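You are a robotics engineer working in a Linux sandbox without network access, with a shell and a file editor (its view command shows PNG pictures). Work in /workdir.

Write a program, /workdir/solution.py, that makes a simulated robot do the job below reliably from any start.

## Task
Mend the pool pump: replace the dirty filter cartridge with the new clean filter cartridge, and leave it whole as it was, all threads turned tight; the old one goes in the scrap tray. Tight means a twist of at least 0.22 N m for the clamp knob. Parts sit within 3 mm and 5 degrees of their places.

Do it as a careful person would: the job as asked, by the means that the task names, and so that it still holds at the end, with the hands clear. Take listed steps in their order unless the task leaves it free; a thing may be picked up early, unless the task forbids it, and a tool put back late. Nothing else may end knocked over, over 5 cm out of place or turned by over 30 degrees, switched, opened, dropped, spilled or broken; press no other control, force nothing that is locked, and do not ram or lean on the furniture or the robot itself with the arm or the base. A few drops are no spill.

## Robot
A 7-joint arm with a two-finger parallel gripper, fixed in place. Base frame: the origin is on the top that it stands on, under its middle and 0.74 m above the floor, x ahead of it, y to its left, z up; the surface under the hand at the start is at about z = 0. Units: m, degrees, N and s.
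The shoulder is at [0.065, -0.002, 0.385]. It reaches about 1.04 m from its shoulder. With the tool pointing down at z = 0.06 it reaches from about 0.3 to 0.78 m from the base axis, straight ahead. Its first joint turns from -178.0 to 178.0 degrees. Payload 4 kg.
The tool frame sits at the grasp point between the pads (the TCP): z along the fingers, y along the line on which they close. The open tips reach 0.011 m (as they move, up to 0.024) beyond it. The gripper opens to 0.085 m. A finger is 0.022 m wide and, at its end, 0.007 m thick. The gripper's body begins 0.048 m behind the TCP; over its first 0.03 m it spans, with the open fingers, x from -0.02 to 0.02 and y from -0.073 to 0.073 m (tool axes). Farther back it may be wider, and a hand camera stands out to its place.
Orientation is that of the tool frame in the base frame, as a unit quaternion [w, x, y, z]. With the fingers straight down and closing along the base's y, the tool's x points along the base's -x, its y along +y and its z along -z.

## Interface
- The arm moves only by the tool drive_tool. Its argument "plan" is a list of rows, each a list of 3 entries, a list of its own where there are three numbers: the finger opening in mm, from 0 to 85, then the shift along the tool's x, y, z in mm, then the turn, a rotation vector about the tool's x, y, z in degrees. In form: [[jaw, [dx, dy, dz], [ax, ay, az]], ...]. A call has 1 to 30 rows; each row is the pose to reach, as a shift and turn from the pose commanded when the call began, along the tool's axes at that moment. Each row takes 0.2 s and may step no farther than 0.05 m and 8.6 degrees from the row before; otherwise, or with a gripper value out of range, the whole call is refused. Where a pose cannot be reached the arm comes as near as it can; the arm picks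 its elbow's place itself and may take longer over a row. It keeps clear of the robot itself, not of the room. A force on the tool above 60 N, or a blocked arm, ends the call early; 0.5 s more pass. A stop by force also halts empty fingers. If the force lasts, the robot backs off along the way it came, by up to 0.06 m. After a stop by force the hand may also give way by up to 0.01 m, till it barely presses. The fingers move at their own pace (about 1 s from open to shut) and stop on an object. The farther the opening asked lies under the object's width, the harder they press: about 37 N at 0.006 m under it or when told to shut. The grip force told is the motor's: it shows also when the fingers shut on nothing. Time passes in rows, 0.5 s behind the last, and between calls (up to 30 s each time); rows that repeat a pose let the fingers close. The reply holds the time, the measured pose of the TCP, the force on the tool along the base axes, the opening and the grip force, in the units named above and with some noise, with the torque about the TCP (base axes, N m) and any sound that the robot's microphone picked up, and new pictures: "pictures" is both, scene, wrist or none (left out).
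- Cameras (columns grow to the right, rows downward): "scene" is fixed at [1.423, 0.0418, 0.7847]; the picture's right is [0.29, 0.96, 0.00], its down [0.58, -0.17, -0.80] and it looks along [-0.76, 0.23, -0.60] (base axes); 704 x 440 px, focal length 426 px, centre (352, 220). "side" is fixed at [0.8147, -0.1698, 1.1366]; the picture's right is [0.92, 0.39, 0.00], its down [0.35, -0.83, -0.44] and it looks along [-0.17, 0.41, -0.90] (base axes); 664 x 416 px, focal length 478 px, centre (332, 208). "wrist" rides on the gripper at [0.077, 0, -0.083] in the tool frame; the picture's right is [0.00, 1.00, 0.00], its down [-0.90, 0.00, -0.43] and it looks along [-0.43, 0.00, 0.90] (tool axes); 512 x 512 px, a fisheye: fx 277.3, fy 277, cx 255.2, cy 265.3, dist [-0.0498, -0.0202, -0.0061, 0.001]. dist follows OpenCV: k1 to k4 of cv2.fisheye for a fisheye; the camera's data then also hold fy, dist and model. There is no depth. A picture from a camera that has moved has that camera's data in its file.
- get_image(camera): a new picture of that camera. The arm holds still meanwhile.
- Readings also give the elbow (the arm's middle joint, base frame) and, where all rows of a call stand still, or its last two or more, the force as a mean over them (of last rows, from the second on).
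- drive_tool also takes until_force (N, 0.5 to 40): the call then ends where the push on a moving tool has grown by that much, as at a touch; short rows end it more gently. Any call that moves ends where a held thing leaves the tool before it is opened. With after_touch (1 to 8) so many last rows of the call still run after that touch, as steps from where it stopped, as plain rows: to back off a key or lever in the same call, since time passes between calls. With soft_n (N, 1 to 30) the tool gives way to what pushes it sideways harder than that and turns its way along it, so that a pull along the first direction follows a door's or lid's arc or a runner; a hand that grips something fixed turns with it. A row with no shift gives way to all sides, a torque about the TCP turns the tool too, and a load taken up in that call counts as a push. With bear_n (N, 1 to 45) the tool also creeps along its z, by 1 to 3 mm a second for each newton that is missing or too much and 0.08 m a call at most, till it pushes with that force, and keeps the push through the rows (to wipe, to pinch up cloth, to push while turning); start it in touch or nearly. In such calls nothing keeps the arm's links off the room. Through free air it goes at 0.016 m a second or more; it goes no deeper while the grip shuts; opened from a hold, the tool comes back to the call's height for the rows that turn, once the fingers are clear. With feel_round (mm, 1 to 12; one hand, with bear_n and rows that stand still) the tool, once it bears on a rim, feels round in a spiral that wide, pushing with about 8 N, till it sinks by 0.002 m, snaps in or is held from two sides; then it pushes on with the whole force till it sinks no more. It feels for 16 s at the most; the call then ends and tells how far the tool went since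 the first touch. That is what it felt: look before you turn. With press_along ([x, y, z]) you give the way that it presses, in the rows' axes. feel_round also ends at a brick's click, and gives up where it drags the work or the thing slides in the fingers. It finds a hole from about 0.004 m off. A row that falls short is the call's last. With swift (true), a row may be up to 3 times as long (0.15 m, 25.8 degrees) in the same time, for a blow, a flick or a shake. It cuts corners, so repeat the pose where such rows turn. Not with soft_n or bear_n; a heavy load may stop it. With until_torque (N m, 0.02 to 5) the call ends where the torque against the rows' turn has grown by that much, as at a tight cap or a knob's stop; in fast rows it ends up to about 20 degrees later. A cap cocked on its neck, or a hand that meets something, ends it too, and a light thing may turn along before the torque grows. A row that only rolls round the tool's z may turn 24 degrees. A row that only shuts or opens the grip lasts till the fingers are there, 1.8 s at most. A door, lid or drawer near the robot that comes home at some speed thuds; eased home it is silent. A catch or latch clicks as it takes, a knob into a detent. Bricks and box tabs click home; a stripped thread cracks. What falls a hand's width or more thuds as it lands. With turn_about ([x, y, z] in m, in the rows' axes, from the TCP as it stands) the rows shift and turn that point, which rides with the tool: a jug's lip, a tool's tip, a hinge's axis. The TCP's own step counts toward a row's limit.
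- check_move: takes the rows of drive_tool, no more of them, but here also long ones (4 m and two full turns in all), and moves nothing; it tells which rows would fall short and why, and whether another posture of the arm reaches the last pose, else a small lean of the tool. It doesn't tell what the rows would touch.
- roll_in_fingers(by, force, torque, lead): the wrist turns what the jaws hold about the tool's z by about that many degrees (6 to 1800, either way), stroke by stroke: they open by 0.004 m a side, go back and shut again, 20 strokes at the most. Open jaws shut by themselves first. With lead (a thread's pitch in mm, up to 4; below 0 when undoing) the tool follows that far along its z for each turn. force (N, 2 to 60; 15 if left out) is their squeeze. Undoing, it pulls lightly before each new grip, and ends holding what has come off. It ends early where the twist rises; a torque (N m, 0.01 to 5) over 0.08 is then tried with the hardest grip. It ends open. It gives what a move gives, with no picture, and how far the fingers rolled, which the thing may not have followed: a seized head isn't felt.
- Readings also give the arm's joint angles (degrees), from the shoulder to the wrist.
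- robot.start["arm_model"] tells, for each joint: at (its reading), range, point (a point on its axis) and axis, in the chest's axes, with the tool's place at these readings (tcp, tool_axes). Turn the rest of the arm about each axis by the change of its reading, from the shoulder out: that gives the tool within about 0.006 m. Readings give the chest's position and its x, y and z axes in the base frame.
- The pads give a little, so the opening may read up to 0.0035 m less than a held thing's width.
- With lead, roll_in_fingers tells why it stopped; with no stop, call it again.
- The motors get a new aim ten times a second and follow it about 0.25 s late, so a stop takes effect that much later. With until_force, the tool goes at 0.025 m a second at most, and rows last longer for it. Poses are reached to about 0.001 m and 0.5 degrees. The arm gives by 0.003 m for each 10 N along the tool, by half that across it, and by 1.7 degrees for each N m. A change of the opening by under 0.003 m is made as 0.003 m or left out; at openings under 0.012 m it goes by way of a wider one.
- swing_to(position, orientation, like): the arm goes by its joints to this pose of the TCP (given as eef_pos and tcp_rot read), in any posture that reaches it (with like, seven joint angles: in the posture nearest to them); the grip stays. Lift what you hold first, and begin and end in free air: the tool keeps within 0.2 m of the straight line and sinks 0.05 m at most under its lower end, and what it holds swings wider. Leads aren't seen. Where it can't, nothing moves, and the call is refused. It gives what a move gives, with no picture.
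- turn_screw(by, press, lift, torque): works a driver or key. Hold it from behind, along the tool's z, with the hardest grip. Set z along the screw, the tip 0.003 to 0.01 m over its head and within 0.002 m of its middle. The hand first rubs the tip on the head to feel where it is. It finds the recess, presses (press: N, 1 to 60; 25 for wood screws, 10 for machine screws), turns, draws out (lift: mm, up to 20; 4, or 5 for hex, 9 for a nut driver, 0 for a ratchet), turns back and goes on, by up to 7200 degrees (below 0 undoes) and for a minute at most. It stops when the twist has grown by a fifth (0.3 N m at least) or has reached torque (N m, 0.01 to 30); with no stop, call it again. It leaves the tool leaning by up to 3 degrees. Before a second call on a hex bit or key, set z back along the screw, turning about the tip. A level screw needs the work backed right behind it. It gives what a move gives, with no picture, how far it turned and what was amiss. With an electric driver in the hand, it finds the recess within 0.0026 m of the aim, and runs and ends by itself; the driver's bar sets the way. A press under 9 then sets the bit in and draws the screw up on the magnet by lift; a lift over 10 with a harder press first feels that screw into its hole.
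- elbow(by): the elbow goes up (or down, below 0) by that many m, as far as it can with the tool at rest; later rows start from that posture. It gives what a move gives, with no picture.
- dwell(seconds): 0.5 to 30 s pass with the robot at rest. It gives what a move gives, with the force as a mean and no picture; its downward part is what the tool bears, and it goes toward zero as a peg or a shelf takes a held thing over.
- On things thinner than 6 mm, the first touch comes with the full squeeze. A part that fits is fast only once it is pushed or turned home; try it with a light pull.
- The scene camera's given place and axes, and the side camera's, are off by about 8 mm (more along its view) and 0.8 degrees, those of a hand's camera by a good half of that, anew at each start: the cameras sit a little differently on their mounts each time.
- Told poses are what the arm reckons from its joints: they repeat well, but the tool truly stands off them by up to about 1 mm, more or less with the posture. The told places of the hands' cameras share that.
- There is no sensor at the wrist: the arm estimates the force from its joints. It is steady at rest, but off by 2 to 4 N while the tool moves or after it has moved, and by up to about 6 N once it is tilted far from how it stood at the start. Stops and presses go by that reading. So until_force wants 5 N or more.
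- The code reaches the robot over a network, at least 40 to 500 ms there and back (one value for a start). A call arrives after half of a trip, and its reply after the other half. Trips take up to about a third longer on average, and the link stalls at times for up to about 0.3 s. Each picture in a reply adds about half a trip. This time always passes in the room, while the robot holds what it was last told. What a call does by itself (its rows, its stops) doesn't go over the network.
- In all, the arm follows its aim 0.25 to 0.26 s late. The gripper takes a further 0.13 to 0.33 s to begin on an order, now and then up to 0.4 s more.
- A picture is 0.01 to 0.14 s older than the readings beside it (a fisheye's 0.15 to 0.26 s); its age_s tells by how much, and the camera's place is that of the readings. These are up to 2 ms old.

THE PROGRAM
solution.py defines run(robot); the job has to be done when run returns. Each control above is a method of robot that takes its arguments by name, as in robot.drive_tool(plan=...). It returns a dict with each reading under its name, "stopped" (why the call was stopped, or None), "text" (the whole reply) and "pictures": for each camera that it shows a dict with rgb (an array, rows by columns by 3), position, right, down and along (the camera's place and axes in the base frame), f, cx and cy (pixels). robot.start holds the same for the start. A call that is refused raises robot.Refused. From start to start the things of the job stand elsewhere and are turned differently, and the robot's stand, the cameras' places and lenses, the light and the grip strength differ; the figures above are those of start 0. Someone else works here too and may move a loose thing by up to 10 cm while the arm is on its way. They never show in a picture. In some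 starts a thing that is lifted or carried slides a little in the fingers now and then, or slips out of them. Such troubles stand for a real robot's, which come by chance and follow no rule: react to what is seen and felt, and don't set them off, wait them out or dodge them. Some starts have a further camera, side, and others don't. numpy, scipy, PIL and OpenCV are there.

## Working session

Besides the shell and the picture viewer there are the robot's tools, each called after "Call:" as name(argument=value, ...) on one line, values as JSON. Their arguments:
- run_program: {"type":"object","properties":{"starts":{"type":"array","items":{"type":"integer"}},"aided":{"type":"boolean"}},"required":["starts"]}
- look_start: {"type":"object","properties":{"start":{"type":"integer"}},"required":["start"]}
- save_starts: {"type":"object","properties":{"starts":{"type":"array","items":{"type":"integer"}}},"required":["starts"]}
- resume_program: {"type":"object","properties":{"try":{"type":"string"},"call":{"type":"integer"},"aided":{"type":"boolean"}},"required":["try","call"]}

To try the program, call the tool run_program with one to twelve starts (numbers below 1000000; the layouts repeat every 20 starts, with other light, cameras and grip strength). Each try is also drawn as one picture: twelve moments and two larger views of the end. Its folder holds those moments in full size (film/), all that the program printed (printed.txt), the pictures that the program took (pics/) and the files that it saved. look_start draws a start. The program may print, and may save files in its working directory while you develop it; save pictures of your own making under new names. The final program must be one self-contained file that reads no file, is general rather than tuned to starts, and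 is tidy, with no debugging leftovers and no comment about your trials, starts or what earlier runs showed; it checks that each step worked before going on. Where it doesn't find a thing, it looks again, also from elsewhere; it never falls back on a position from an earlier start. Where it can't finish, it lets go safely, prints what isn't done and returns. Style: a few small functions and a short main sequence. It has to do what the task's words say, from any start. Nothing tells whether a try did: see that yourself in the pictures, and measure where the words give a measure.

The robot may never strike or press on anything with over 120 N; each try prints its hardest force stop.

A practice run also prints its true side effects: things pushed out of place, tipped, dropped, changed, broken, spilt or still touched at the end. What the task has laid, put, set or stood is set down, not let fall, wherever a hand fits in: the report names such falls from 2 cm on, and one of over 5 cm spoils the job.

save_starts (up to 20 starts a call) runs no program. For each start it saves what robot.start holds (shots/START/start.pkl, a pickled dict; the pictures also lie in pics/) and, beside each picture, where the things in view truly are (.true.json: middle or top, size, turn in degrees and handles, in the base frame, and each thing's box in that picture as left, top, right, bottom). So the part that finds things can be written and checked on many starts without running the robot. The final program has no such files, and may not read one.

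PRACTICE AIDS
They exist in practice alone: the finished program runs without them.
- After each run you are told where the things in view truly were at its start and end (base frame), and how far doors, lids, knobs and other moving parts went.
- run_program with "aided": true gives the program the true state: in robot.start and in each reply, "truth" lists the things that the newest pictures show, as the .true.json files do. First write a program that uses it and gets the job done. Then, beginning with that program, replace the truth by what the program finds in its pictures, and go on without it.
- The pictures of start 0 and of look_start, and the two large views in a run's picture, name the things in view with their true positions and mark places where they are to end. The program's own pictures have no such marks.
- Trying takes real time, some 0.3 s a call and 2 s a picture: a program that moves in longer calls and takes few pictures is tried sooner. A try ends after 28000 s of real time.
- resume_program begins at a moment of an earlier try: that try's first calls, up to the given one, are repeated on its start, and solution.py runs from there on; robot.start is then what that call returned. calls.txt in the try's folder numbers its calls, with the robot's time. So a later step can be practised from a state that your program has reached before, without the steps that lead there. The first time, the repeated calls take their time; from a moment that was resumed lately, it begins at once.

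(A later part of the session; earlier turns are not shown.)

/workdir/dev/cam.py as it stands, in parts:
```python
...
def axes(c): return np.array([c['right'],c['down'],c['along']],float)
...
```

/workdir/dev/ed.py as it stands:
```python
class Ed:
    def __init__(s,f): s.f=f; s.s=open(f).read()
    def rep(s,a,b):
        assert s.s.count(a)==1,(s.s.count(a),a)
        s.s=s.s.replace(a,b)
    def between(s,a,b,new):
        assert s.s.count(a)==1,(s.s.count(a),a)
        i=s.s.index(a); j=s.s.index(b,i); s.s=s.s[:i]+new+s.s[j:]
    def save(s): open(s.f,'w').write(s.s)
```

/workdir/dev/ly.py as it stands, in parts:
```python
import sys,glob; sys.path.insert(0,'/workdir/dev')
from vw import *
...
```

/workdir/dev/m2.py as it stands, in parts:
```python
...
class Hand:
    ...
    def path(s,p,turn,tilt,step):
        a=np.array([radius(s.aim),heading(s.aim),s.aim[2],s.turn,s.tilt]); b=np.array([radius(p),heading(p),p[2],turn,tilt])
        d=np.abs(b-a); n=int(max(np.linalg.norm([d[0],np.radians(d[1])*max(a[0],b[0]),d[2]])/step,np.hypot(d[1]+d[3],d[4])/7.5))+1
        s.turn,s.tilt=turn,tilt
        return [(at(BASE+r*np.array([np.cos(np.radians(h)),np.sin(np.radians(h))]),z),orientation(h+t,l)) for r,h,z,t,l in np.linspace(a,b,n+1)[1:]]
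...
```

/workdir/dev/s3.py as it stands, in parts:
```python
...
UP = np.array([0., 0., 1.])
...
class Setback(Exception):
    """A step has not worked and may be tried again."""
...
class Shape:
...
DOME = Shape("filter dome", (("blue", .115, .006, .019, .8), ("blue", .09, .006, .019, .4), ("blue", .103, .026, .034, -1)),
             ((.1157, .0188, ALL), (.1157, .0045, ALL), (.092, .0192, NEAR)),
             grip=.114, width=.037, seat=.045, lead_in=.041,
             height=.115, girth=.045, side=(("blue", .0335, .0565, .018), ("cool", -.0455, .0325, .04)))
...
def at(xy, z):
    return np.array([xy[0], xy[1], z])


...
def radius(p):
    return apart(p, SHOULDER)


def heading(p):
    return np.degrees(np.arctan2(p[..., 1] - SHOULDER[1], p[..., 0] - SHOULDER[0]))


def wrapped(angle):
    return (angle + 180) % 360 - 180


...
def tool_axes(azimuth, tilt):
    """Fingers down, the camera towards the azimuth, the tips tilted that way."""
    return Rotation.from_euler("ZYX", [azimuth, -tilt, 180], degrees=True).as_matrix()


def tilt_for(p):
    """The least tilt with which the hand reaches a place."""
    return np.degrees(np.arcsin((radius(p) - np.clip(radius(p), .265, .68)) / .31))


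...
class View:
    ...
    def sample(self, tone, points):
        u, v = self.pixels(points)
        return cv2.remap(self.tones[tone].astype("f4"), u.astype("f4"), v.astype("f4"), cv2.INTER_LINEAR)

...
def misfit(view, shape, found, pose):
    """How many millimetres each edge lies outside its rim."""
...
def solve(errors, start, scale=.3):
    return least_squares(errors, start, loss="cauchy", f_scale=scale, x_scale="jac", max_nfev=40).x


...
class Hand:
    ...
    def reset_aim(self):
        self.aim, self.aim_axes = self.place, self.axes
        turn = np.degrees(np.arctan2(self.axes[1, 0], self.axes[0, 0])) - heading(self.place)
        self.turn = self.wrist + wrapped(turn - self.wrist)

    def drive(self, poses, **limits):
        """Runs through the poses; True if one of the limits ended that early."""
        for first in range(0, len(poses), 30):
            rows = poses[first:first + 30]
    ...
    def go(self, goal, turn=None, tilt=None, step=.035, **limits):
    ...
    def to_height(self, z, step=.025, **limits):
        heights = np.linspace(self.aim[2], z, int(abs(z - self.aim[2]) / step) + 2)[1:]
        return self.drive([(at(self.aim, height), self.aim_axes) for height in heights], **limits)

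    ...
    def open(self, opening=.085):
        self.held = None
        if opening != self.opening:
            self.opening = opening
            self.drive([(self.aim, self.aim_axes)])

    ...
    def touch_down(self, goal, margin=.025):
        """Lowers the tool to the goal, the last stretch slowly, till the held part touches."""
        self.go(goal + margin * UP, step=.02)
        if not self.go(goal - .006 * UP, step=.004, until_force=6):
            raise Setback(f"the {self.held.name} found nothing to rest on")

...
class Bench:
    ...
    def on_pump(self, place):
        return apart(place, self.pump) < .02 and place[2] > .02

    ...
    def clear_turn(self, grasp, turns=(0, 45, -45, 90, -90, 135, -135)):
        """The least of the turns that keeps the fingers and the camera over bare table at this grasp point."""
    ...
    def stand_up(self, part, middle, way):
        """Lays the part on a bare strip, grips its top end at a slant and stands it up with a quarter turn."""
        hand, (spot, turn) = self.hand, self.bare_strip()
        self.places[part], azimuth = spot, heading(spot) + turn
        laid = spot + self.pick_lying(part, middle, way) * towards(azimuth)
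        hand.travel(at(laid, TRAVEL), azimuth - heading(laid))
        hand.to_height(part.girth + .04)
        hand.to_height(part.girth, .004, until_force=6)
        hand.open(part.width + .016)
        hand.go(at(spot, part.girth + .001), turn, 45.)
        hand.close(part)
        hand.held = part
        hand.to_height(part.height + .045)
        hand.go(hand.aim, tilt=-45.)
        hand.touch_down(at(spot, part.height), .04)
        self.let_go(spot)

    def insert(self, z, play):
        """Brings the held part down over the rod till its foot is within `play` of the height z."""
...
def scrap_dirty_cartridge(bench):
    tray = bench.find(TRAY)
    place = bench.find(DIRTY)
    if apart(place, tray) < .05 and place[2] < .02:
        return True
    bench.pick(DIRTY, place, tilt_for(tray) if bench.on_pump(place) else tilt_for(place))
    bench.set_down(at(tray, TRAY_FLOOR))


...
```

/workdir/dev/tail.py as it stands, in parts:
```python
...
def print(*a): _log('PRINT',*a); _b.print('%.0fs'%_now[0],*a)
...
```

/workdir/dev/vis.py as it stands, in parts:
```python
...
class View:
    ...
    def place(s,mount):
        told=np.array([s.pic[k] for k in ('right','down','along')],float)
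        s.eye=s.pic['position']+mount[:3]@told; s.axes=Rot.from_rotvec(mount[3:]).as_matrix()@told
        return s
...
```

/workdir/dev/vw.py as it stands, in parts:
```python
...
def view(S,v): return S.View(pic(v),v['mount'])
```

```bash
cd /workdir && awk '$1>=320 && $1<=580' runs/024_start9/trace.txt | cut -c1-230; echo ======; awk '$1>=535 && $1<=580' runs/024_start10/trace.txt | cut -c1-230;  echo ======; awk '$1>=300 && $1<=345' runs/024_start7/trace.txt | cut -c1-230
```

```text
 322.5   go [-40. 517. 312.] turn 0 tilt 0 err [0.7 0.2 0.7] ang 0.3 [84.9, 36.7, -28.3, 76.8, 17.6, 70.6, -13.5] w 85.3
 323.6 locate_lying v40 dirty cartridge [-55.5 597.5  27. ] 0.04 0.35  -> ([-55.5 598.5  27. ],16) 
 329.0   go [242.2 425.2 400. ] turn 0 tilt 0 err [-0.4 -0.2 -0.4] ang 0.5 [53.3, 22.9, -20.2, 80.5, 7.8, 77.7, -7.0] w 85.3
 330.1 bare_strip   -> ([ 44.5 560.5   0. ],-70) 
 330.1 clear_turn  [-55.5 598.5  31. ] (-84.93,95.07)  -> -84.93 
 331.8 open  0.073  -> None w 73.2 Mz 0.09
 336.4   go [-55.5 598.5 312. ] turn -85 tilt 0 err [0.5 0.2 1.4] ang 0.2 [97.3, 45.9, -8.2, 54.7, 5.9, 79.7, -88.2] w 73.2
 350.5 open  0.038  -> None w 52.0 Mz 0.16
 353.5 to_height  0.312  -> False [-55.  598.4 312.3]
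 358.6 to_height  0.067  -> False [ 88.2 578.2  66.9]
 361.7 STOP stopped in row 11: the force on the tool changed by as much as was ask [0.0885, 0.5796, 0.0312] [1.0, -0.5, 1.6]
 361.7 to_height  0.027 0.004 {'until_force': 6} -> True [ 88.5 579.6  31.2]
 362.9 open  0.069  -> None w 69.3 Mz 0.07
 366.9   go [ 44.5 560.5  28. ] turn -70 tilt 45 err [-0.2 -0.8  0.2] ang 0.4 [104.2, 71.5, -17.5, 85.3, 79.0, 63.6, -152.5] w 69.3
 368.3 open  0.038  -> None w 52.0 Mz 0.13
 369.8 STOP stopped in row 5: the held thing left the tool; the commanded pose is  [0.0445, 0.5588, 0.1317] [1.2, -2.5, 0.6]
 369.8 PRINT Setback: the dirty cartridge slipped out of the fingers.
 371.2 open   -> None w 85.3 Mz 0.35
 373.4 to_height  0.312  -> False [ 44.6 558.  312.1]
 376.9   go [237.6 413.5 400. ] turn 0 tilt 0 err [ 0.5 -0.5  0.1] ang 0.4 [32.2, 29.4, -55.7, 81.9, 24.0, 81.2, -21.2] w 85.3
 380.1 unwind  66.75  -> None [65.7, 20.1, -1.5, 82.8, 0.8, 77.2, -0.7]
 383.8 locate v42 scrap tray [270.3 764.3   0. ] 0.13  -> [268.3 760.3   0. ] 
 386.5   go [ 46.7 478.6 312. ] turn 0 tilt 0 err [-0.3 -0.3 -0.2] ang 0.5 [86.0, 27.9, -8.4, 88.1, 4.6, 64.1, -3.5] w 85.3
 387.6 locate v43 dirty cartridge [ 44.5 560.5   0. ] 0.13  -> None 
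 389.6   go [242.2 425.2 312. ] turn 0 tilt 0 err [ 0.5  0.4 -0.3] ang 0.3 [66.9, 25.8, 0.8, 91.2, -0.7, 63.1, 1.1] w 85.3
 390.7 locate v44 dirty cartridge [274.5 500.5  30. ] 0.13  -> None 
 398.5   go [237.6 413.5 400. ] turn 0 tilt 0 err [ 1.2  0.  -0.2] ang 0.3 [44.1, 23.8, -33.9, 81.8, 13.2, 78.6, -11.5] w 85.3
 400.8 unwind  66.75  -> None [65.6, 20.2, -1.5, 82.7, 0.7, 77.4, -0.2]
 401.9 locate v46 dirty cartridge [-57.5 156.5   0. ] 0.13  -> None 
 404.0   go [103.  303.3 312. ] turn 0 tilt 0 err [-1.   0.8 -0.6] ang 0.7 [72.6, 6.9, -10.2, 118.6, 1.4, 54.1, -1.9] w 85.3
 405.1 locate v47 dirty cartridge [114.5 384.5   0. ] 0.13  -> None 
 407.1   go [225.  384.1 400. ] turn 0 tilt 0 err [ 0.3 -0.7  0.3] ang 0.6 [63.5, 15.5, -3.6, 89.4, 0.7, 74.8, -0.8] w 85.3
 410.2   go [ 83.6 282.8 312. ] turn 0 tilt 0 err [-1.   1.  -1.3] ang 0.5 [72.3, 4.4, -14.1, 121.6, 1.7, 53.9, -2.3] w 85.3
 411.3 locate v49 dirty cartridge [ 90.5 364.5   0. ] 0.13  -> None 
 414.5   go [303.9 567.8 400. ] turn 0 tilt 0 err [ 1.8 -0.5  0.8] ang 0.4 [65.6, 46.8, -2.7, 36.5, 1.9, 96.8, -0.9] w 85.3
 418.8   go [ 93.3 295.1 312. ] turn 0 tilt 0 err [-1.7  0.5 -0.3] ang 0.6 [73.4, 5.7, -11.3, 119.9, 1.6, 54.1, -2.2] w 85.3
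 419.9 locate v51 dirty cartridge [102.5 376.5   0. ] 0.13  -> None 
 422.8   go [394.9 250.1 400. ] turn 0 tilt 0 err [-0.  -1.7 -0.7] ang 0.5 [45.3, 15.5, 12.2, 89.8, -3.9, 75.1, 4.1] w 85.3
 427.7   go [ 96.2 287.2 312. ] turn 0 tilt 0 err [-0.2  1.2  0.2] ang 0.3 [70.9, 5.0, -12.6, 120.6, 1.2, 54.2, -1.5] w 85.3
 428.8 locate v53 dirty cartridge [106.5 368.5   0. ] 0.13  -> None 
 431.2   go [ 10.9 415.1 400. ] turn 0 tilt 0 err [1.2 0.8 0.6] ang 0.4 [73.9, 18.3, -31.0, 88.4, 9.9, 75.7, -9.5] w 85.3
 439.9   go [237.6 413.5 400. ] turn 0 tilt 0 err [-1.1 -0.2  1. ] ang 0.4 [28.6, 33.2, -65.5, 81.8, 29.9, 83.7, -26.6] w 85.3
 444.2 unwind  66.75  -> None [65.5, 20.1, -1.6, 83.0, 0.6, 77.1, -0.3]
 445.3 locate v55 dirty cartridge [-85.5 184.5   0. ] 0.13  -> None 
 447.3   go [165.8 246.2 400. ] turn 0 tilt 0 err [-0.8 -0.   0.1] ang 0.1 [62.8, -4.4, -3.6, 111.9, -0.2, 72.3, 0.5] w 85.3
 450.1   go [ 86.9 290.9 312. ] turn 0 tilt 0 err [-0.4  0.   0.4] ang 0.3 [71.6, 5.5, -13.8, 120.1, 1.3, 54.7, -1.4] w 85.3
 451.2 locate v57 dirty cartridge [ 94.5 372.5   0. ] 0.13  -> None 
 451.2 locate_lying v58 dirty cartridge [274.5 500.5   0. ] 0.48 0.17  -> ([109.5 572.5  27. ],20) 
 454.0   go [102.4 490.8 312. ] turn 0 tilt 0 err [0.2 1.3 0.2] ang 0.0 [78.2, 30.1, -10.5, 84.4, 5.7, 65.9, -4.7] w 85.3
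 455.1 locate_lying v59 dirty cartridge [109.5 572.5  27. ] 0.04 0.35  -> ([ 93.5 578.5  27. ],22) 
 457.9   go [ 88.7 496.7 312. ] turn 0 tilt 0 err [ 0.4 -0.3  0.3] ang 0.3 [79.6, 30.4, -11.1, 84.0, 6.2, 66.0, -4.9] w 85.3
 459.0 locate_lying v60 dirty cartridge [ 93.5 578.5  27. ] 0.04 0.35  -> ([ 94.5 578.5  27. ],22) 
 463.0   go [242.2 425.2 400. ] turn 0 tilt 0 err [ 0.2 -0.1  0.6] ang 0.2 [63.0, 21.9, -5.4, 80.3, 2.1, 78.0, -1.9] w 85.3
 464.1 bare_strip   -> ([ 34.5 610.5   0. ],90) 
 464.1 clear_turn  [ 94.5 578.5  31. ] (-64.59,115.4)  -> -64.59 
 465.7 open  0.073  -> None w 73.2 Mz 0.00
 468.7   go [ 94.5 578.5 312. ] turn -65 tilt 0 err [0.6 0.2 0. ] ang 0.2 [88.4, 40.9, 4.1, 64.2, -2.8, 75.0, -62.8] w 73.2
 482.9 open  0.038  -> None w 52.0 Mz 0.02
 486.1 to_height  0.312  -> False [ 94.7 578.5 312.4]
 493.7 to_height  0.067  -> False [-13.6 609.2  67.4]
 496.8 STOP stopped in row 11: the force on the tool changed by as much as was ask [-0.0133, 0.6098, 0.031] [2.2, -2.8, 0.3]
 496.8 to_height  0.027 0.004 {'until_force': 6} -> True [-13.3 609.8  31. ]
 498.2 open  0.069  -> None w 69.3 Mz 0.02
 500.2   go [ 34.5 610.5  28. ] turn 90 tilt 45 err [-0.2 -0.6  0.4] ang 0.2 [55.6, 90.2, -52.8, 50.6, 13.9, 65.7, 106.1] w 69.3
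 501.6 open  0.038  -> None w 52.5 Mz -0.05
 503.2 to_height  0.14  -> False [ 35.  609.7 139.6]
 506.5   go [ 34.5 610.5 140. ] turn 90 tilt -45 err [ 0.  -0.7 -0.9] ang 0.1 [108.6, 68.9, -8.5, 56.5, 50.3, 80.7, 49.0] w 52.5
 507.3   go [ 34.5 610.5 135. ] turn 90 tilt -45 err [ 0.1 -0.3 -0.1] ang 0.1 [108.6, 69.3, -8.5, 56.4, 50.3, 80.5, 48.8] w 52.5
 510.5 STOP stopped in row 12: the force on the tool changed by as much as was ask [0.0346, 0.6109, 0.0953] [-0.9, -1.4, 0.3]
 510.5   go [ 34.5 610.5  89. ] turn 90 tilt -45 err [0.1 0.4 6.3] ang 0.0 [108.0, 73.5, -10.2, 55.0, 52.6, 79.3, 46.5] w 52.5
 511.9 open  0.078  -> None w 78.5 Mz 0.27
 514.3 to_height  0.312  -> False [ 34.4 609.7 311.5]
 514.3 stand_up  dirty cartridge [ 94.5 578.5  27. ] 22  -> None 
 514.3 PRINT Setback: the dirty cartridge had fallen over.
 515.3 open   -> None w 85.3 Mz 0.20
 519.3   go [237.6 413.5 400. ] turn 0 tilt 0 err [ 0.2 -1.3  0. ] ang 0.2 [62.2, 20.0, -6.0, 83.2, 2.0, 76.9, -1.7] w 85.3
 520.3 unwind  66.75  -> None [65.4, 20.1, -1.6, 83.0, 0.5, 77.0, -0.1]
 524.6 locate v62 scrap tray [268.3 760.3   0. ] 0.13  -> [268.3 760.3   0. ] 
 527.9   go [ 37.9 528.6 312. ] turn 0 tilt 0 err [0.1 1.5 0.1] ang 0.3 [88.3, 34.5, -7.0, 76.4, 4.4, 69.3, -3.6] w 85.3
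 529.0    fit v63 dirty cartridge (0, 1) [ 36.4 611.7   0. ] 1.00
 529.0 measure v63 dirty cartridge [ 36.5 612.5   0. ]  -> [ 36.4 611.7   0. ] 
 529.0 locate v63 dirty cartridge [ 34.5 610.5   0. ] 0.13  -> [ 36.4 611.7   0. ] 
 529.0 open   -> None w 85.3 Mz 0.10
 529.0 clear_turn  [ 36.4 611.7  98. ]  -> 0 
 530.4   go [ 36.4 611.7 312. ] turn 0 tilt 0 err [ 0.2  0.7 -0.6] ang 0.2 [89.4, 46.6, -6.6, 53.6, 4.9, 80.2, -2.8] w 85.3
 534.2    fit v64 dirty cartridge (0, 1) [ 36.6 611.    0. ] 0.81
 534.2 measure v64 dirty cartridge [ 36.4 611.7   0. ] {'enough': 0.5} -> [ 36.6 611.    0. ] 
 538.7    fit v65 dirty cartridge (0, 1) [ 36.7 611.    0. ] 0.80
 538.7 measure v65 dirty cartridge [ 36.6 611.    0. ] {'enough': 0.5} -> [ 36.7 611.    0. ] 
 540.5 open  0.038  -> None w 52.0 Mz 0.18
 541.6    fit v66 dirty cartridge (0, 1) [ 36.4 610.9   0. ] 0.75
 541.6 take_hold  dirty cartridge [ 36.7 611.    0. ]  -> None [ 0.5 -0.3 99.2]
 543.1 STOP stopped in row 4: the held thing left the tool; the commanded pose is  [0.0363, 0.6103, 0.1288] [0.2, -0.5, -1.4]
 543.1 PRINT Setback: the dirty cartridge slipped out of the fingers.
 544.7 open   -> None w 85.3 Mz 0.06
 546.9 to_height  0.312  -> False [ 36.1 609.8 311.8]
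 549.6   go [237.6 413.5 400. ] turn 0 tilt 0 err [0.1 0.  0.1] ang 0.3 [64.5, 20.0, -3.1, 83.1, 1.2, 76.8, -0.7] w 85.3
 550.4 unwind  66.75  -> None [64.6, 20.0, -3.0, 83.0, 1.2, 76.9, -1.1]
 554.1 locate v67 scrap tray [268.3 760.3   0. ] 0.13  -> [268.3 762.3   0. ] 
 556.5   go [ 39.6 529.7 312. ] turn 0 tilt 0 err [ 0.3 -1.1  1.5] ang 0.2 [87.1, 34.4, -8.4, 76.6, 5.0, 69.4, -3.8] w 85.3
 557.6    fit v68 dirty cartridge (0, 1) [ 35.6 613.4   0. ] 1.00
 557.6 measure v68 dirty cartridge [ 36.4 613.7   0. ]  -> [ 35.6 613.4   0. ] 
 557.6 locate v68 dirty cartridge [ 36.4 611.7   0. ] 0.13  -> [ 35.6 613.4   0. ] 
 557.6 open   -> None w 85.3 Mz 0.04
 557.6 clear_turn  [ 35.6 613.4  98. ]  -> 0 
 559.0   go [ 35.6 613.4 312. ] turn 0 tilt 0 err [-0.3 -0.  -0.4] ang 0.4 [88.9, 46.9, -8.0, 53.0, 5.7, 80.6, -2.7] w 85.3
 562.1    fit v69 dirty cartridge (0, 1) [ 35.6 613.1   0. ] 0.83
 562.1 measure v69 dirty cartridge [ 35.6 613.4   0. ] {'enough': 0.5} -> [ 35.6 613.1   0. ] 
 566.6    fit v70 dirty cartridge (0, 1) [ 35.8 612.9   0. ] 0.79
 566.6 measure v70 dirty cartridge [ 35.6 613.1   0. ] {'enough': 0.5} -> [ 35.8 612.9   0. ] 
 568.4 open  0.038  -> None w 52.0 Mz 0.05
 569.5    fit v71 dirty cartridge (0, 1) [ 34.9 612.9   0. ] 0.71
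 569.5 take_hold  dirty cartridge [ 35.8 612.9   0. ]  -> None [ 0.6  0.  98.9]
 573.3 to_height  0.312  -> False [ 35.6 611.8 312.3]
 575.3 PRINT Setback: the arm did not get where it was sent.
 575.3 clear_turn  [ 35.6 613.4  98. ]  -> 0 
======
 536.1    fit v61 filter dome (0, 1) [ 65.  562.7   0. ] 0.90
 536.1 measure v61 filter dome [ 65.  562.6   0. ] {'enough': 0.5} -> [ 65.  562.7   0. ] 
 538.5 open  0.022  -> None w 35.5 Mz 0.06
 539.7    fit v62 filter dome (0, 1) [ 64.8 562.9   0. ] 0.79
 539.7 take_hold  filter dome [ 65.  562.7   0. ]  -> None [  0.4   0.1 114.3]
 543.8 to_height  0.312  -> False [ 65.  562.1 312.1]
 550.0 bare_spot   -> [ 64.6 562.4   0. ] 
 554.5   go [ 64.6 562.4 312. ] turn -107 tilt 0 err [-0.7  0.   0.2] ang 0.3 [91.6, 38.3, 4.0, 68.9, -2.5, 72.7, -105.4] w 35.5
 559.8 STOP stopped in row 8: the arm was blocked (hand on something outside); the [0.0216, 0.5724, 0.2658] [0.2, 0.6, -0.8]
 559.8   go [ -2.  583.9 250. ] turn -106 tilt 55 err [ 23.6 -11.5  15.8] ang 0.0 [104.0, 66.0, -28.0, 44.4, 59.1, 109.1, -135.2] w 35.2
 559.8 PRINT Setback: the arm did not get where it was sent.
 561.0 to_height  0.312  -> False [ 21.1 571.8 312. ]
 561.0   go [ 65.2 562.3 312. ] turn 0 tilt 55 err [-44.1   9.5   0. ] ang 0.1 [105.7, 62.7, -23.8, 41.4, 56.3, 111.7, -130.2] w 35.2
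 561.0 PRINT While freeing the hand: row 1 steps farther than a row can; nothing moved.
 561.0   go [ 65.2 562.3 312. ] turn 0 tilt 55 err [-44.1   9.5   0. ] ang 0.1 [105.7, 62.7, -23.8, 41.4, 56.3, 111.7, -130.2] w 35.2
 561.0 PRINT While freeing the hand: row 1 steps farther than a row can; nothing moved.
 573.5 STOP stopped in row 23: the force on the tool changed by as much as was ask [0.0216, 0.573, 0.1134] [-1.4, 2.3, 1.2]
 573.5 to_height  0.02 0.004 {'until_force': 6} -> True [ 21.6 573.  113.4]
 575.4 open   -> None w 85.1 Mz -0.06
 577.8 to_height  0.312  -> False [ 22.3 571.6 311.6]
======
 300.8   go [287.3 142.  400. ] turn 0 tilt 0 err [ 0.8 -0.1  0.8] ang 0.1 [29.2, -4.3, -2.1, 111.7, -0.2, 72.5, 0.7] w 85.1
 301.9 locate_lying v36 dirty cartridge [500.8 275.1   0. ] 0.48 0.17  -> ([632.8  59.1  27. ],280) 
 306.5   go [551.2  50.7 312. ] turn 0 tilt 0 err [0.5 0.4 0.4] ang 0.5 [13.5, 29.7, 11.6, 84.9, -5.7, 66.1, 5.1] w 85.1
 307.6 locate_lying v37 dirty cartridge [632.8  59.1  27. ] 0.04 0.35  -> ([663.8  53.1  27. ],108) 
 310.5   go [582.1  45.9 312. ] turn 0 tilt 0 err [0.1 0.3 1.1] ang 0.5 [11.9, 33.7, 11.7, 77.7, -6.5, 69.7, 5.3] w 85.1
 311.6 locate_lying v38 dirty cartridge [663.8  53.1  27. ] 0.04 0.35  -> ([663.8  54.1  27. ],108) 
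 315.9   go [431.2 231.7 400. ] turn 0 tilt 0 err [-1.2  0.   0. ] ang 0.2 [32.9, 18.2, 1.4, 85.6, -0.3, 76.3, 0.5] w 85.1
 317.0 bare_strip   -> ([410.8  45.1   0. ],-50) 
 317.0 clear_turn  [663.8  54.1  31. ] (102.9,-77.12)  -> -77.12 
 318.9 open  0.073  -> None w 73.3 Mz -0.06
 322.3   go [663.8  54.1 312. ] turn -77 tilt 0 err [ 0.3  0.1 -0.1] ang 0.4 [16.6, 46.3, 26.9, 56.6, -19.0, 80.9, -66.2] w 73.3
 337.2 open  0.038  -> None w 38.0 Mz -0.02
 337.2 PRINT Setback: the fingers did not close on the dirty cartridge.
 338.8 open   -> None w 85.1 Mz -0.03
 341.8 to_height  0.312  -> False [664.6  54.  312.3]
```

```bash
cd /workdir && cat > /tmp/e.py <<'E'
import sys; sys.path.insert(0,'/workdir/dev')
from ed import Ed
e=Ed('/workdir/dev/s3.py')
e.rep('''def tilt_for(p):
    """The least tilt with which the hand reaches a place."""
    return np.degrees(np.arcsin((radius(p) - np.clip(radius(p), .265, .68)) / .31))
''','''def tilt_for(*places):
    """The least tilt with which the hand reaches all of the places."""
    r = radius(np.array(places))
    return np.degrees(np.arcsin(np.clip(0, r.max() - .68, r.min() - .265) / .31))
''')
e.rep('''tilt_for(tray) if bench.on_pump(place) else tilt_for(place))''','''tilt_for(place, tray))''')
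e.rep('''        self.turn = self.wrist + wrapped(turn - self.wrist)
''','''        self.turn = self.wrist + wrapped(turn - self.wrist)
        tilt = np.degrees(np.arcsin(self.axes[2, 0]))
        if abs(tilt - self.tilt) > 3:
            self.tilt = tilt
''')
e.rep('''        """Lowers the tool to the goal, the last stretch slowly, till the held part touches."""
        self.go(goal + margin * UP, step=.02)
''','''        """Lowers the tool to the goal till the held part touches; slowly, from where it could."""
        self.go(at(goal, max(goal[2] + margin, self.held.height + .02)), step=.02)
''')
e.rep('''        hand.to_height(part.girth + .04)
        hand.to_height(part.girth, .004, until_force=6)
        hand.open(part.width + .016)
''','''        hand.touch_down(at(laid, part.girth + .004))
        hand.open(part.width + .016)
        if hand.place[2] > part.girth + .02:
            raise Setback(f"the {part.name} has swung down between the fingers")
''')
e.save()
E
python /tmp/e.py; cat dev/s3.py dev/tail.py dev/h5.py > solution.py; python -c "
import solution as S, numpy as np
print(S.tilt_for(np.array([.85,0,0])),S.tilt_for(np.array([.5,0,0])),S.tilt_for(np.array([.3,0,0])),S.tilt_for(np.array([.85,0,0]),np.array([.5,0,0])),S.tilt_for(np.array([.85,0,0]),np.array([.38,0,0])))"
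```

```text
20.783559595845684 0.0 -4.625650579522462 20.783559595845684 10.219480463404425
```

Call:
run_program(starts=[9,15,12,16,19,3], aided=true)

```text
start 9: the program ran to its end; ended at 938 s after 559 calls; force stops 0; side effects: none; picture: runs/025_start9/film.png
truly, at the start (base frame, m): clean filter cartridge middle [0.293, 0.254, 0.048], turned 106.0 degrees; filter dome middle [0.275, 0.5, 0.103], turned -90.0 degrees; clamp knob middle [0.275, 0.5, 0.172], turned -90.0 degrees; dirty filter cartridge middle [0.275, 0.5, 0.078], turned -90.0 degrees; scrap dish top [0.275, 0.76, 0.004], turned -90.0 degrees; pool pump middle [0.275, 0.446, 0.086], turned -90.0 degrees; leaflet middle [0.562, 0.272, 0.133], turned -90.0 degrees
truly, at the end (base frame, m): clean filter cartridge middle [0.275, 0.5, 0.078], turned -168.0 degrees; filter dome middle [0.275, 0.501, 0.103], turned 44.0 degrees; clamp knob middle [0.275, 0.5, 0.172], turned 165.0 degrees; dirty filter cartridge middle [0.27, 0.76, 0.052], turned -160.0 degrees; scrap dish top [0.275, 0.76, 0.004], turned -90.0 degrees; pool pump middle [0.275, 0.447, 0.086], turned -90.0 degrees
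252s Setback: TEST drop dirty cartridge{'centre': [-0.053, 0.606, 0.027], 'tilt': 90, 'yaw': -82.0}.
390s Setback: the dirty cartridge had fallen over.
463s Setback: the clean cartridge has moved.
562s Setback: TEST drop filter dome{'centre': [0.144, 0.606, 0.045], 'tilt': 90, 'yaw': 71.0}.
700s Setback: the filter dome had fallen over.
926s The knob withstands 0.57 N m.
933s The clean cartridge is in, the knob is tight and the dirty cartridge is in the tray.
end 938s feels 1

start 15: the program ran to its end; ended at 819 s after 499 calls; force stops 0; side effects: none; picture: runs/025_start15/film.png
truly, at the start (base frame, m): clean filter cartridge middle [0.306, 0.262, 0.048], turned -174.0 degrees; filter dome middle [0.275, 0.5, 0.103], turned -90.0 degrees; clamp knob middle [0.275, 0.5, 0.172], turned -90.0 degrees; dirty filter cartridge middle [0.275, 0.5, 0.078], turned -90.0 degrees; scrap dish top [0.275, 0.76, 0.004], turned -90.0 degrees; leaflet middle [0.563, 0.27, 0.133], turned -82.0 degrees; pool pump middle [0.275, 0.446, 0.086], turned -90.0 degrees
truly, at the end (base frame, m): clean filter cartridge middle [0.275, 0.5, 0.078], turned 116.0 degrees; filter dome middle [0.274, 0.5, 0.103], turned -76.0 degrees; clamp knob middle [0.275, 0.5, 0.172], turned 175.0 degrees; dirty filter cartridge middle [0.271, 0.762, 0.052], turned 9.0 degrees; scrap dish top [0.275, 0.76, 0.004], turned -90.0 degrees; pool pump middle [0.275, 0.447, 0.086], turned -90.0 degrees
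255s Setback: TEST drop dirty cartridge{'centre': [0.015, 0.617, 0.048], 'tilt': 0, 'yaw': 28.0}.
293s Setback: the dirty cartridge found nothing to rest on.
454s Setback: TEST drop filter dome{'centre': [0.139, 0.624, 0.045], 'tilt': 90, 'yaw': 84.0}.
595s Setback: the filter dome had fallen over.
809s The knob withstands 0.61 N m.
815s The clean cartridge is in, the knob is tight and the dirty cartridge is in the tray.
end 819s feels 0

start 12: the program ran to its end; ended at 806 s after 472 calls; force stops 0; side effects: none; picture: runs/025_start12/film.png
truly, at the start (base frame, m): clean filter cartridge middle [0.709, -0.286, 0.048], turned -23.0 degrees; filter dome middle [0.513, -0.124, 0.103], turned -45.0 degrees; clamp knob middle [0.513, -0.124, 0.172], turned -45.0 degrees; dirty filter cartridge middle [0.513, -0.124, 0.078], turned -45.0 degrees; scrap dish top [0.329, 0.06, 0.004], turned -45.0 degrees
truly, at the end (base frame, m): clean filter cartridge middle [0.513, -0.124, 0.078], turned -10.0 degrees; filter dome middle [0.513, -0.124, 0.103], turned 100.0 degrees; clamp knob middle [0.512, -0.124, 0.172], turned -128.0 degrees; dirty filter cartridge middle [0.301, 0.059, 0.031], turned -178.0 degrees; scrap dish top [0.329, 0.06, 0.004], turned -45.0 degrees; pool pump middle [0.55, -0.162, 0.086], turned -45.0 degrees
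241s Setback: TEST drop dirty cartridge{'centre': [0.316, 0.06, 0.031], 'tilt': 90, 'yaw': -178.0}.
417s Setback: TEST drop filter dome{'centre': [0.559, 0.046, 0.045], 'tilt': 90, 'yaw': -160.0}.
575s Setback: the filter dome had fallen over.
795s The knob withstands 0.54 N m.
802s The clean cartridge is in, the knob is tight and the dirty cartridge is in the tray.
end 806s feels 1

start 16: the program ran to its end; ended at 972 s after 556 calls; force stops 0; side effects: none; picture: runs/025_start16/film.png
truly, at the start (base frame, m): clean filter cartridge middle [0.342, 0.247, 0.048], turned 103.0 degrees; filter dome middle [0.275, 0.5, 0.103], turned -90.0 degrees; clamp knob middle [0.275, 0.5, 0.172], turned -90.0 degrees; dirty filter cartridge middle [0.275, 0.5, 0.078], turned -90.0 degrees; scrap dish top [0.275, 0.76, 0.004], turned -90.0 degrees; leaflet middle [0.536, 0.21, 0.133], turned -79.0 degrees
truly, at the end (base frame, m): clean filter cartridge middle [0.276, 0.5, 0.078], turned -7.0 degrees; filter dome middle [0.274, 0.5, 0.103], turned -57.0 degrees; clamp knob middle [0.275, 0.5, 0.172], turned -170.0 degrees; dirty filter cartridge middle [0.268, 0.76, 0.052], turned -60.0 degrees; scrap dish top [0.275, 0.76, 0.004], turned -90.0 degrees; pool pump middle [0.275, 0.447, 0.086], turned -90.0 degrees
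258s Setback: TEST drop dirty cartridge{'centre': [0.2, 0.632, 0.027], 'tilt': 90, 'yaw': -98.0}.
360s Setback: the dirty cartridge had fallen over.
399s Setback: the dirty cartridge found nothing to rest on.
574s Setback: TEST drop filter dome{'centre': [0.09, 0.611, 0.045], 'tilt': 90, 'yaw': -92.0}.
718s Setback: the filter dome had fallen over.
747s Setback: the filter dome has moved.
960s The knob withstands 0.52 N m.
967s The clean cartridge is in, the knob is tight and the dirty cartridge is in the tray.
end 972s feels 0

start 19: the program ran to its end; ended at 870 s after 481 calls; force stops 0; side effects: none; picture: runs/025_start19/film.png
truly, at the start (base frame, m): clean filter cartridge middle [0.762, -0.331, 0.048], turned -70.0 degrees; filter dome middle [0.477, -0.088, 0.103], turned -45.0 degrees; clamp knob middle [0.477, -0.088, 0.172], turned -45.0 degrees; dirty filter cartridge middle [0.477, -0.088, 0.078], turned -45.0 degrees; scrap dish top [0.293, 0.096, 0.004], turned -45.0 degrees
truly, at the end (base frame, m): clean filter cartridge middle [0.479, -0.088, 0.078], turned -57.0 degrees; filter dome middle [0.477, -0.089, 0.103], turned -171.0 degrees; clamp knob middle [0.478, -0.088, 0.172], turned -146.0 degrees; dirty filter cartridge middle [0.319, 0.1, 0.03], turned 10.0 degrees; scrap dish top [0.293, 0.096, 0.004], turned -45.0 degrees; pool pump middle [0.515, -0.126, 0.086], turned -45.0 degrees
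250s Setback: TEST drop dirty cartridge{'centre': [0.319, 0.1, 0.03], 'tilt': 90, 'yaw': 10.0}.
438s Setback: TEST drop filter dome{'centre': [0.302, -0.206, 0.045], 'tilt': 90, 'yaw': 144.0}.
588s Setback: the filter dome had fallen over.
627s Setback: the filter dome slipped out of the fingers.
856s The knob withstands 0.53 N m.
865s The clean cartridge is in, the knob is tight and the dirty cartridge is in the tray.
end 870s feels 0

start 3: the program ran to its end; ended at 1012 s after 531 calls; force stops 0; side effects: none; picture: runs/025_start3/film.png
truly, at the start (base frame, m): clean filter cartridge middle [0.535, 0.614, 0.048], turned -133.0 degrees; filter dome middle [0.265, 0.513, 0.103], turned 45.0 degrees; clamp knob middle [0.265, 0.513, 0.172], turned 45.0 degrees; dirty filter cartridge middle [0.265, 0.513, 0.078], turned 45.0 degrees; scrap dish top [0.081, 0.329, 0.004], turned 45.0 degrees
truly, at the end (base frame, m): clean filter cartridge middle [0.265, 0.512, 0.078], turned -117.0 degrees; filter dome middle [0.265, 0.514, 0.103], turned -150.0 degrees; clamp knob middle [0.265, 0.513, 0.172], turned -46.0 degrees; dirty filter cartridge middle [0.084, 0.323, 0.052], turned -10.0 degrees; scrap dish top [0.081, 0.329, 0.004], turned 45.0 degrees; pool pump middle [0.303, 0.551, 0.086], turned 45.0 degrees; scrap tray middle [0.081, 0.329, 0.018], turned 45.0 degrees
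281s Setback: TEST drop dirty cartridge{'centre': [0.328, 0.275, 0.027], 'tilt': 90, 'yaw': -115.0}.
411s Setback: the dirty cartridge had fallen over.
584s Setback: TEST drop filter dome{'centre': [0.149, 0.592, 0.045], 'tilt': 90, 'yaw': 70.0}.
752s Setback: the filter dome had fallen over.
999s The knob withstands 0.56 N m.
1007s The clean cartridge is in, the knob is tight and the dirty cartridge is in the tray.
end 1012s feels 0
```

```bash
cd /workdir && awk '$1>=272 && $1<=350' runs/025_start15/trace.txt | cut -c1-200; echo ======; awk '$1>=378 && $1<=412' runs/025_start16/trace.txt | cut -c1-200; grep -n "" runs/025_start15/calls.txt | awk '$2>=284 && $2<=296'
```

```text
 274.1    fit v29 dirty cartridge (0, 1) [ 14.1 616.9   0. ] 0.97
 274.1 measure v29 dirty cartridge [ 14.4 616.9   0. ] {'enough': 0.5} -> [ 14.1 616.9   0. ] 
 278.7    fit v30 dirty cartridge (0, 1) [ 14.3 617.1   0. ] 0.99
 278.7 measure v30 dirty cartridge [ 14.1 616.9   0. ] {'enough': 0.5} -> [ 14.3 617.1   0. ] 
 280.5 open  0.038  -> None w 53.5 Mz -0.01
 281.6    fit v31 dirty cartridge (0, 1) [ 14.3 617.    0. ] 0.95
 281.6 take_hold  dirty cartridge [ 14.3 617.1   0. ]  -> None [-36.4  -0.3  91.5]
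 285.5 to_height  0.312  -> False [ 14.9 617.2 311.8]
 292.9 PRINT Setback: the dirty cartridge found nothing to rest on.
 295.4 to_height  0.312  -> False [268.9 763.4 305.8]
 303.1 STOP stopped in row 8: the force on the tool changed by as much as was aske [0.0139, 0.6197, 0.0982] [2.3, -0.5, 0.4]
 304.2    fit v32 dirty cartridge (2,) [ 14.5 617.9   0.3] 0.96
 304.2 held_place   -> [ 14.5 617.9   0.3] slide [ 14.5 617.9  -0. ] err [ 0.8 -0.8  0.3]
 304.2 lower  [ 14.4 616.9   0. ] 0  -> 0.0002716 
 305.8 open  0.078  -> None w 78.1 Mz 0.06
 308.2 to_height  0.312  -> False [ 14.1 619.7 312.5]
 309.4 open   -> None w 84.8 Mz 0.02
 312.4   go [237.4 413.6 400. ] turn 0 tilt 0 err [0.6 1.  1.7] ang 0.3 [63.9, 20.3, -3.9, 82.3, 1.4, 77.5, -0.9] w 84.8
 313.3 unwind  66.78  -> None [65.6, 20.1, -1.5, 82.9, 0.6, 77.1, -0.1]
 317.0 locate v33 scrap tray [268.3 762.    0. ] 0.13  -> [268.3 762.    0. ] 
 319.6   go [ 20.5 535.1 312. ] turn 0 tilt 0 err [-0.3  1.5  0.4] ang 0.4 [89.9, 35.3, -7.4, 74.9, 4.6, 69.7, -3.6] w 84.8
 320.7    fit v34 dirty cartridge (0, 1) [ 14.8 617.5   0. ] 0.99
 320.7 measure v34 dirty cartridge [ 14.4 616.9   0. ]  -> [ 14.8 617.5   0. ] 
 320.7 locate v34 dirty cartridge [ 14.4 616.9   0. ] 0.13  -> [ 14.8 617.5   0. ] 
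 320.7 open   -> None w 84.8 Mz -0.05
 325.2    fit v35 dirty cartridge (0, 1) [ 14.4 617.2   0. ] 0.99
 325.2 measure v35 dirty cartridge [ 14.8 617.5   0. ] {'enough': 0.5} -> [ 14.4 617.2   0. ] 
 329.7    fit v36 dirty cartridge (0, 1) [ 14.4 617.5   0. ] 0.99
 329.7 measure v36 dirty cartridge [ 14.4 617.2   0. ] {'enough': 0.5} -> [ 14.4 617.5   0. ] 
 331.5 open  0.038  -> None w 53.5 Mz 0.15
 332.6    fit v37 dirty cartridge (0, 1) [ 14.4 617.5   0. ] 0.95
 332.6 take_hold  dirty cartridge [ 14.4 617.5   0. ]  -> None [-35.8  -0.3  91.5]
 336.3 to_height  0.312  -> False [ 15.1 617.5 312.1]
 344.1 STOP stopped in row 8: the force on the tool changed by as much as was aske [0.2704, 0.7633, 0.1022] [0.6, -0.7, -0.8]
 345.2    fit v38 dirty cartridge (2,) [269.9 762.6   4.3] 0.93
 345.2 held_place   -> [269.9 762.6   4.3] slide [269.9 762.6   4. ] err [0.1 0.  0. ]
 345.2 lower  [268.3 762.    4. ] 0  -> 0.0002624 
 346.7 open  0.078  -> None w 78.1 Mz 0.10
 349.2 to_height  0.312  -> False [270.1 763.  311.6]
======
 379.1    fit v40 dirty cartridge (0, 1) [ 36.8 610.2   0. ] 0.99
 379.1 measure v40 dirty cartridge [ 36.7 610.4   0. ] {'enough': 0.5} -> [ 36.8 610.2   0. ] 
 383.8    fit v41 dirty cartridge (0, 1) [ 36.9 610.3   0. ] 0.99
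 383.8 measure v41 dirty cartridge [ 36.8 610.2   0. ] {'enough': 0.5} -> [ 36.9 610.3   0. ] 
 385.7 open  0.038  -> None w 51.9 Mz 0.07
 386.9    fit v42 dirty cartridge (0, 1) [ 36.7 610.3   0. ] 0.90
 386.9 take_hold  dirty cartridge [ 36.9 610.3   0. ]  -> None [-34.9   0.1  91.5]
 390.8 to_height  0.312  -> False [ 36.5 610.  312.8]
 398.9 PRINT Setback: the dirty cartridge found nothing to rest on.
 401.4 to_height  0.312  -> False [267.9 761.1 307.1]
 409.2 STOP stopped in row 8: the force on the tool changed by as much as was aske [0.0373, 0.6111, 0.098] [0.5, 0.6, 3.1]
 410.3    fit v43 dirty cartridge (2,) [ 37.6 610.8   0. ] 0.90
 410.3 held_place   -> [ 37.6 610.8   0. ] slide [ 37.6 610.8   0.1] err [0.2 0.1 0. ]
 410.3 lower  [ 36.7 610.4   0. ] 0  -> 1.337e-06 
 412.0 open  0.078  -> None w 78.3 Mz 0.05
164:164 285.5 s drive_tool
165:165 288.1 s drive_tool
166:166 290.7 s drive_tool
167:167 292.9 s drive_tool
168:168 295.4 s drive_tool
```

```bash
cd /workdir && cat > /tmp/e.py <<'E'
import sys; sys.path.insert(0,'/workdir/dev')
from ed import Ed
e=Ed('/workdir/dev/s3.py')
e.rep('''self.go(goal - .006 * UP, step=.004, until_force=6)''','''self.go(goal - .012 * UP, step=.004, until_force=6)''')
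e.save()
E
python /tmp/e.py; awk 'length>125 {print FILENAME": "FNR": "length}' dev/s3.py; python -m pyflakes dev/s3.py 2>&1 | head; grep -h "STOP" runs/012_*/trace.txt | sed 's/^ *[0-9.]* //' | cut -c1-60 | sort | uniq -c | sort -rn | head -20
```

```text
dev/s3.py: 62: 127
dev/s3.py: 247: 126
dev/s3.py: 570: 126
dev/s3.py: 611: 126
python3.13: No module named pyflakes
     35 STOP stopped in row 8: the force on the tool changed by as m
     12 STOP stopped in row 12: the force on the tool changed by as 
     11 STOP stopped in row 11: the force on the tool changed by as 
     10 STOP stopped in row 19: the force on the tool changed by as 
      9 STOP stopped in row 5: the torque grew by the amount asked; 
      2 STOP stopped in row 9: the torque grew by the amount asked; 
      2 STOP stopped in row 6: the torque grew by the amount asked; 
      2 STOP stopped in row 4: the held thing left the tool; the com
      2 STOP stopped in row 3: it sank and bears again, or is held f
      1 STOP stopped in row 5: the held thing left the tool; the com
      1 STOP stopped in row 3: the force on the tool changed by as m
      1 STOP stopped in row 16: the force on the tool changed by as 
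      1 STOP stopped in row 10: the torque grew by the amount asked;
```

```bash
cd /workdir && awk 'length>120 {print FNR": "$0}' dev/s3.py
```

```text
58: DOME = Shape("filter dome", (("blue", .115, .006, .019, .8), ("blue", .09, .006, .019, .4), ("blue", .103, .026, .034, -1)),
62: CLEAN = Shape("clean cartridge", (("blue", .095, .015, .025, 1), ("blue", .095, .031, .038, -1), ("blue", .095, 0, .009, -.3)),
247:         pose = pose + solve(lambda x: misfit(view, shape, found, pose + x @ moves), np.zeros(len(moves)), reach * 150) @ moves
505:             if place is not None and abs(place[2] - guess[2]) > .01:        # a look from farther off tells its true size
551:                             for along in np.linspace(-length, length, 15) for across in np.linspace(-.075, .075, 7)], axis=0)
570:             return self.view.sample("wood", grasp + corners @ tool_axes(heading(grasp) + turn, 0).T).mean() - abs(turn) / 1000
611:         turn = self.clear_turn(grasp, [wrapped(way + end - heading(grasp)) for end in ((180,) if part is DOME else (0, 180))])
```

```bash
cd /workdir && cat > /tmp/e.py <<'E'
import sys; sys.path.insert(0,'/workdir/dev')
from ed import Ed
e=Ed('/workdir/dev/s3.py')
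e.rep('''DOME = Shape("filter dome", (("blue", .115, .006, .019, .8), ("blue", .09, .006, .019, .4), ("blue", .103, .026, .034, -1)),
''','''DOME = Shape("filter dome",
             (("blue", .115, .006, .019, .8), ("blue", .09, .006, .019, .4), ("blue", .103, .026, .034, -1)),
''')
e.rep('''CLEAN = Shape("clean cartridge", (("blue", .095, .015, .025, 1), ("blue", .095, .031, .038, -1), ("blue", .095, 0, .009, -.3)),
''','''CLEAN = Shape("clean cartridge",
              (("blue", .095, .015, .025, 1), ("blue", .095, .031, .038, -1), ("blue", .095, 0, .009, -.3)),
''')
e.rep('''        pose = pose + solve(lambda x: misfit(view, shape, found, pose + x @ moves), np.zeros(len(moves)), reach * 150) @ moves
''','''        step = solve(lambda x: misfit(view, shape, found, pose + x @ moves), np.zeros(len(moves)), reach * 150)
        pose = pose + step @ moves
''')
e.rep('''            if place is not None and abs(place[2] - guess[2]) > .01:        # a look from farther off tells its true size
''','''            if place is not None and abs(place[2] - guess[2]) > .01:        # a second look tells its true size
''')
e.rep('''                            for along in np.linspace(-length, length, 15) for across in np.linspace(-.075, .075, 7)], axis=0)
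''','''                            for along in np.linspace(-length, length, 15)
                            for across in np.linspace(-.075, .075, 7)], axis=0)
''')
e.rep('''            return self.view.sample("wood", grasp + corners @ tool_axes(heading(grasp) + turn, 0).T).mean() - abs(turn) / 1000
''','''            points = grasp + corners @ tool_axes(heading(grasp) + turn, 0).T
            return self.view.sample("wood", points).mean() - abs(turn) / 1000
''')
e.rep('''        turn = self.clear_turn(grasp, [wrapped(way + end - heading(grasp)) for end in ((180,) if part is DOME else (0, 180))])
''','''        ends = (180,) if part is DOME else (0, 180)
        turn = self.clear_turn(grasp, [wrapped(way + end - heading(grasp)) for end in ends])
''')
e.save()
E
python /tmp/e.py; cp dev/s3.py solution.py; python -c "import solution"; md5sum solution.py
```

```text
75b53eea696a13329d45bb61d87b07bd  solution.py
```

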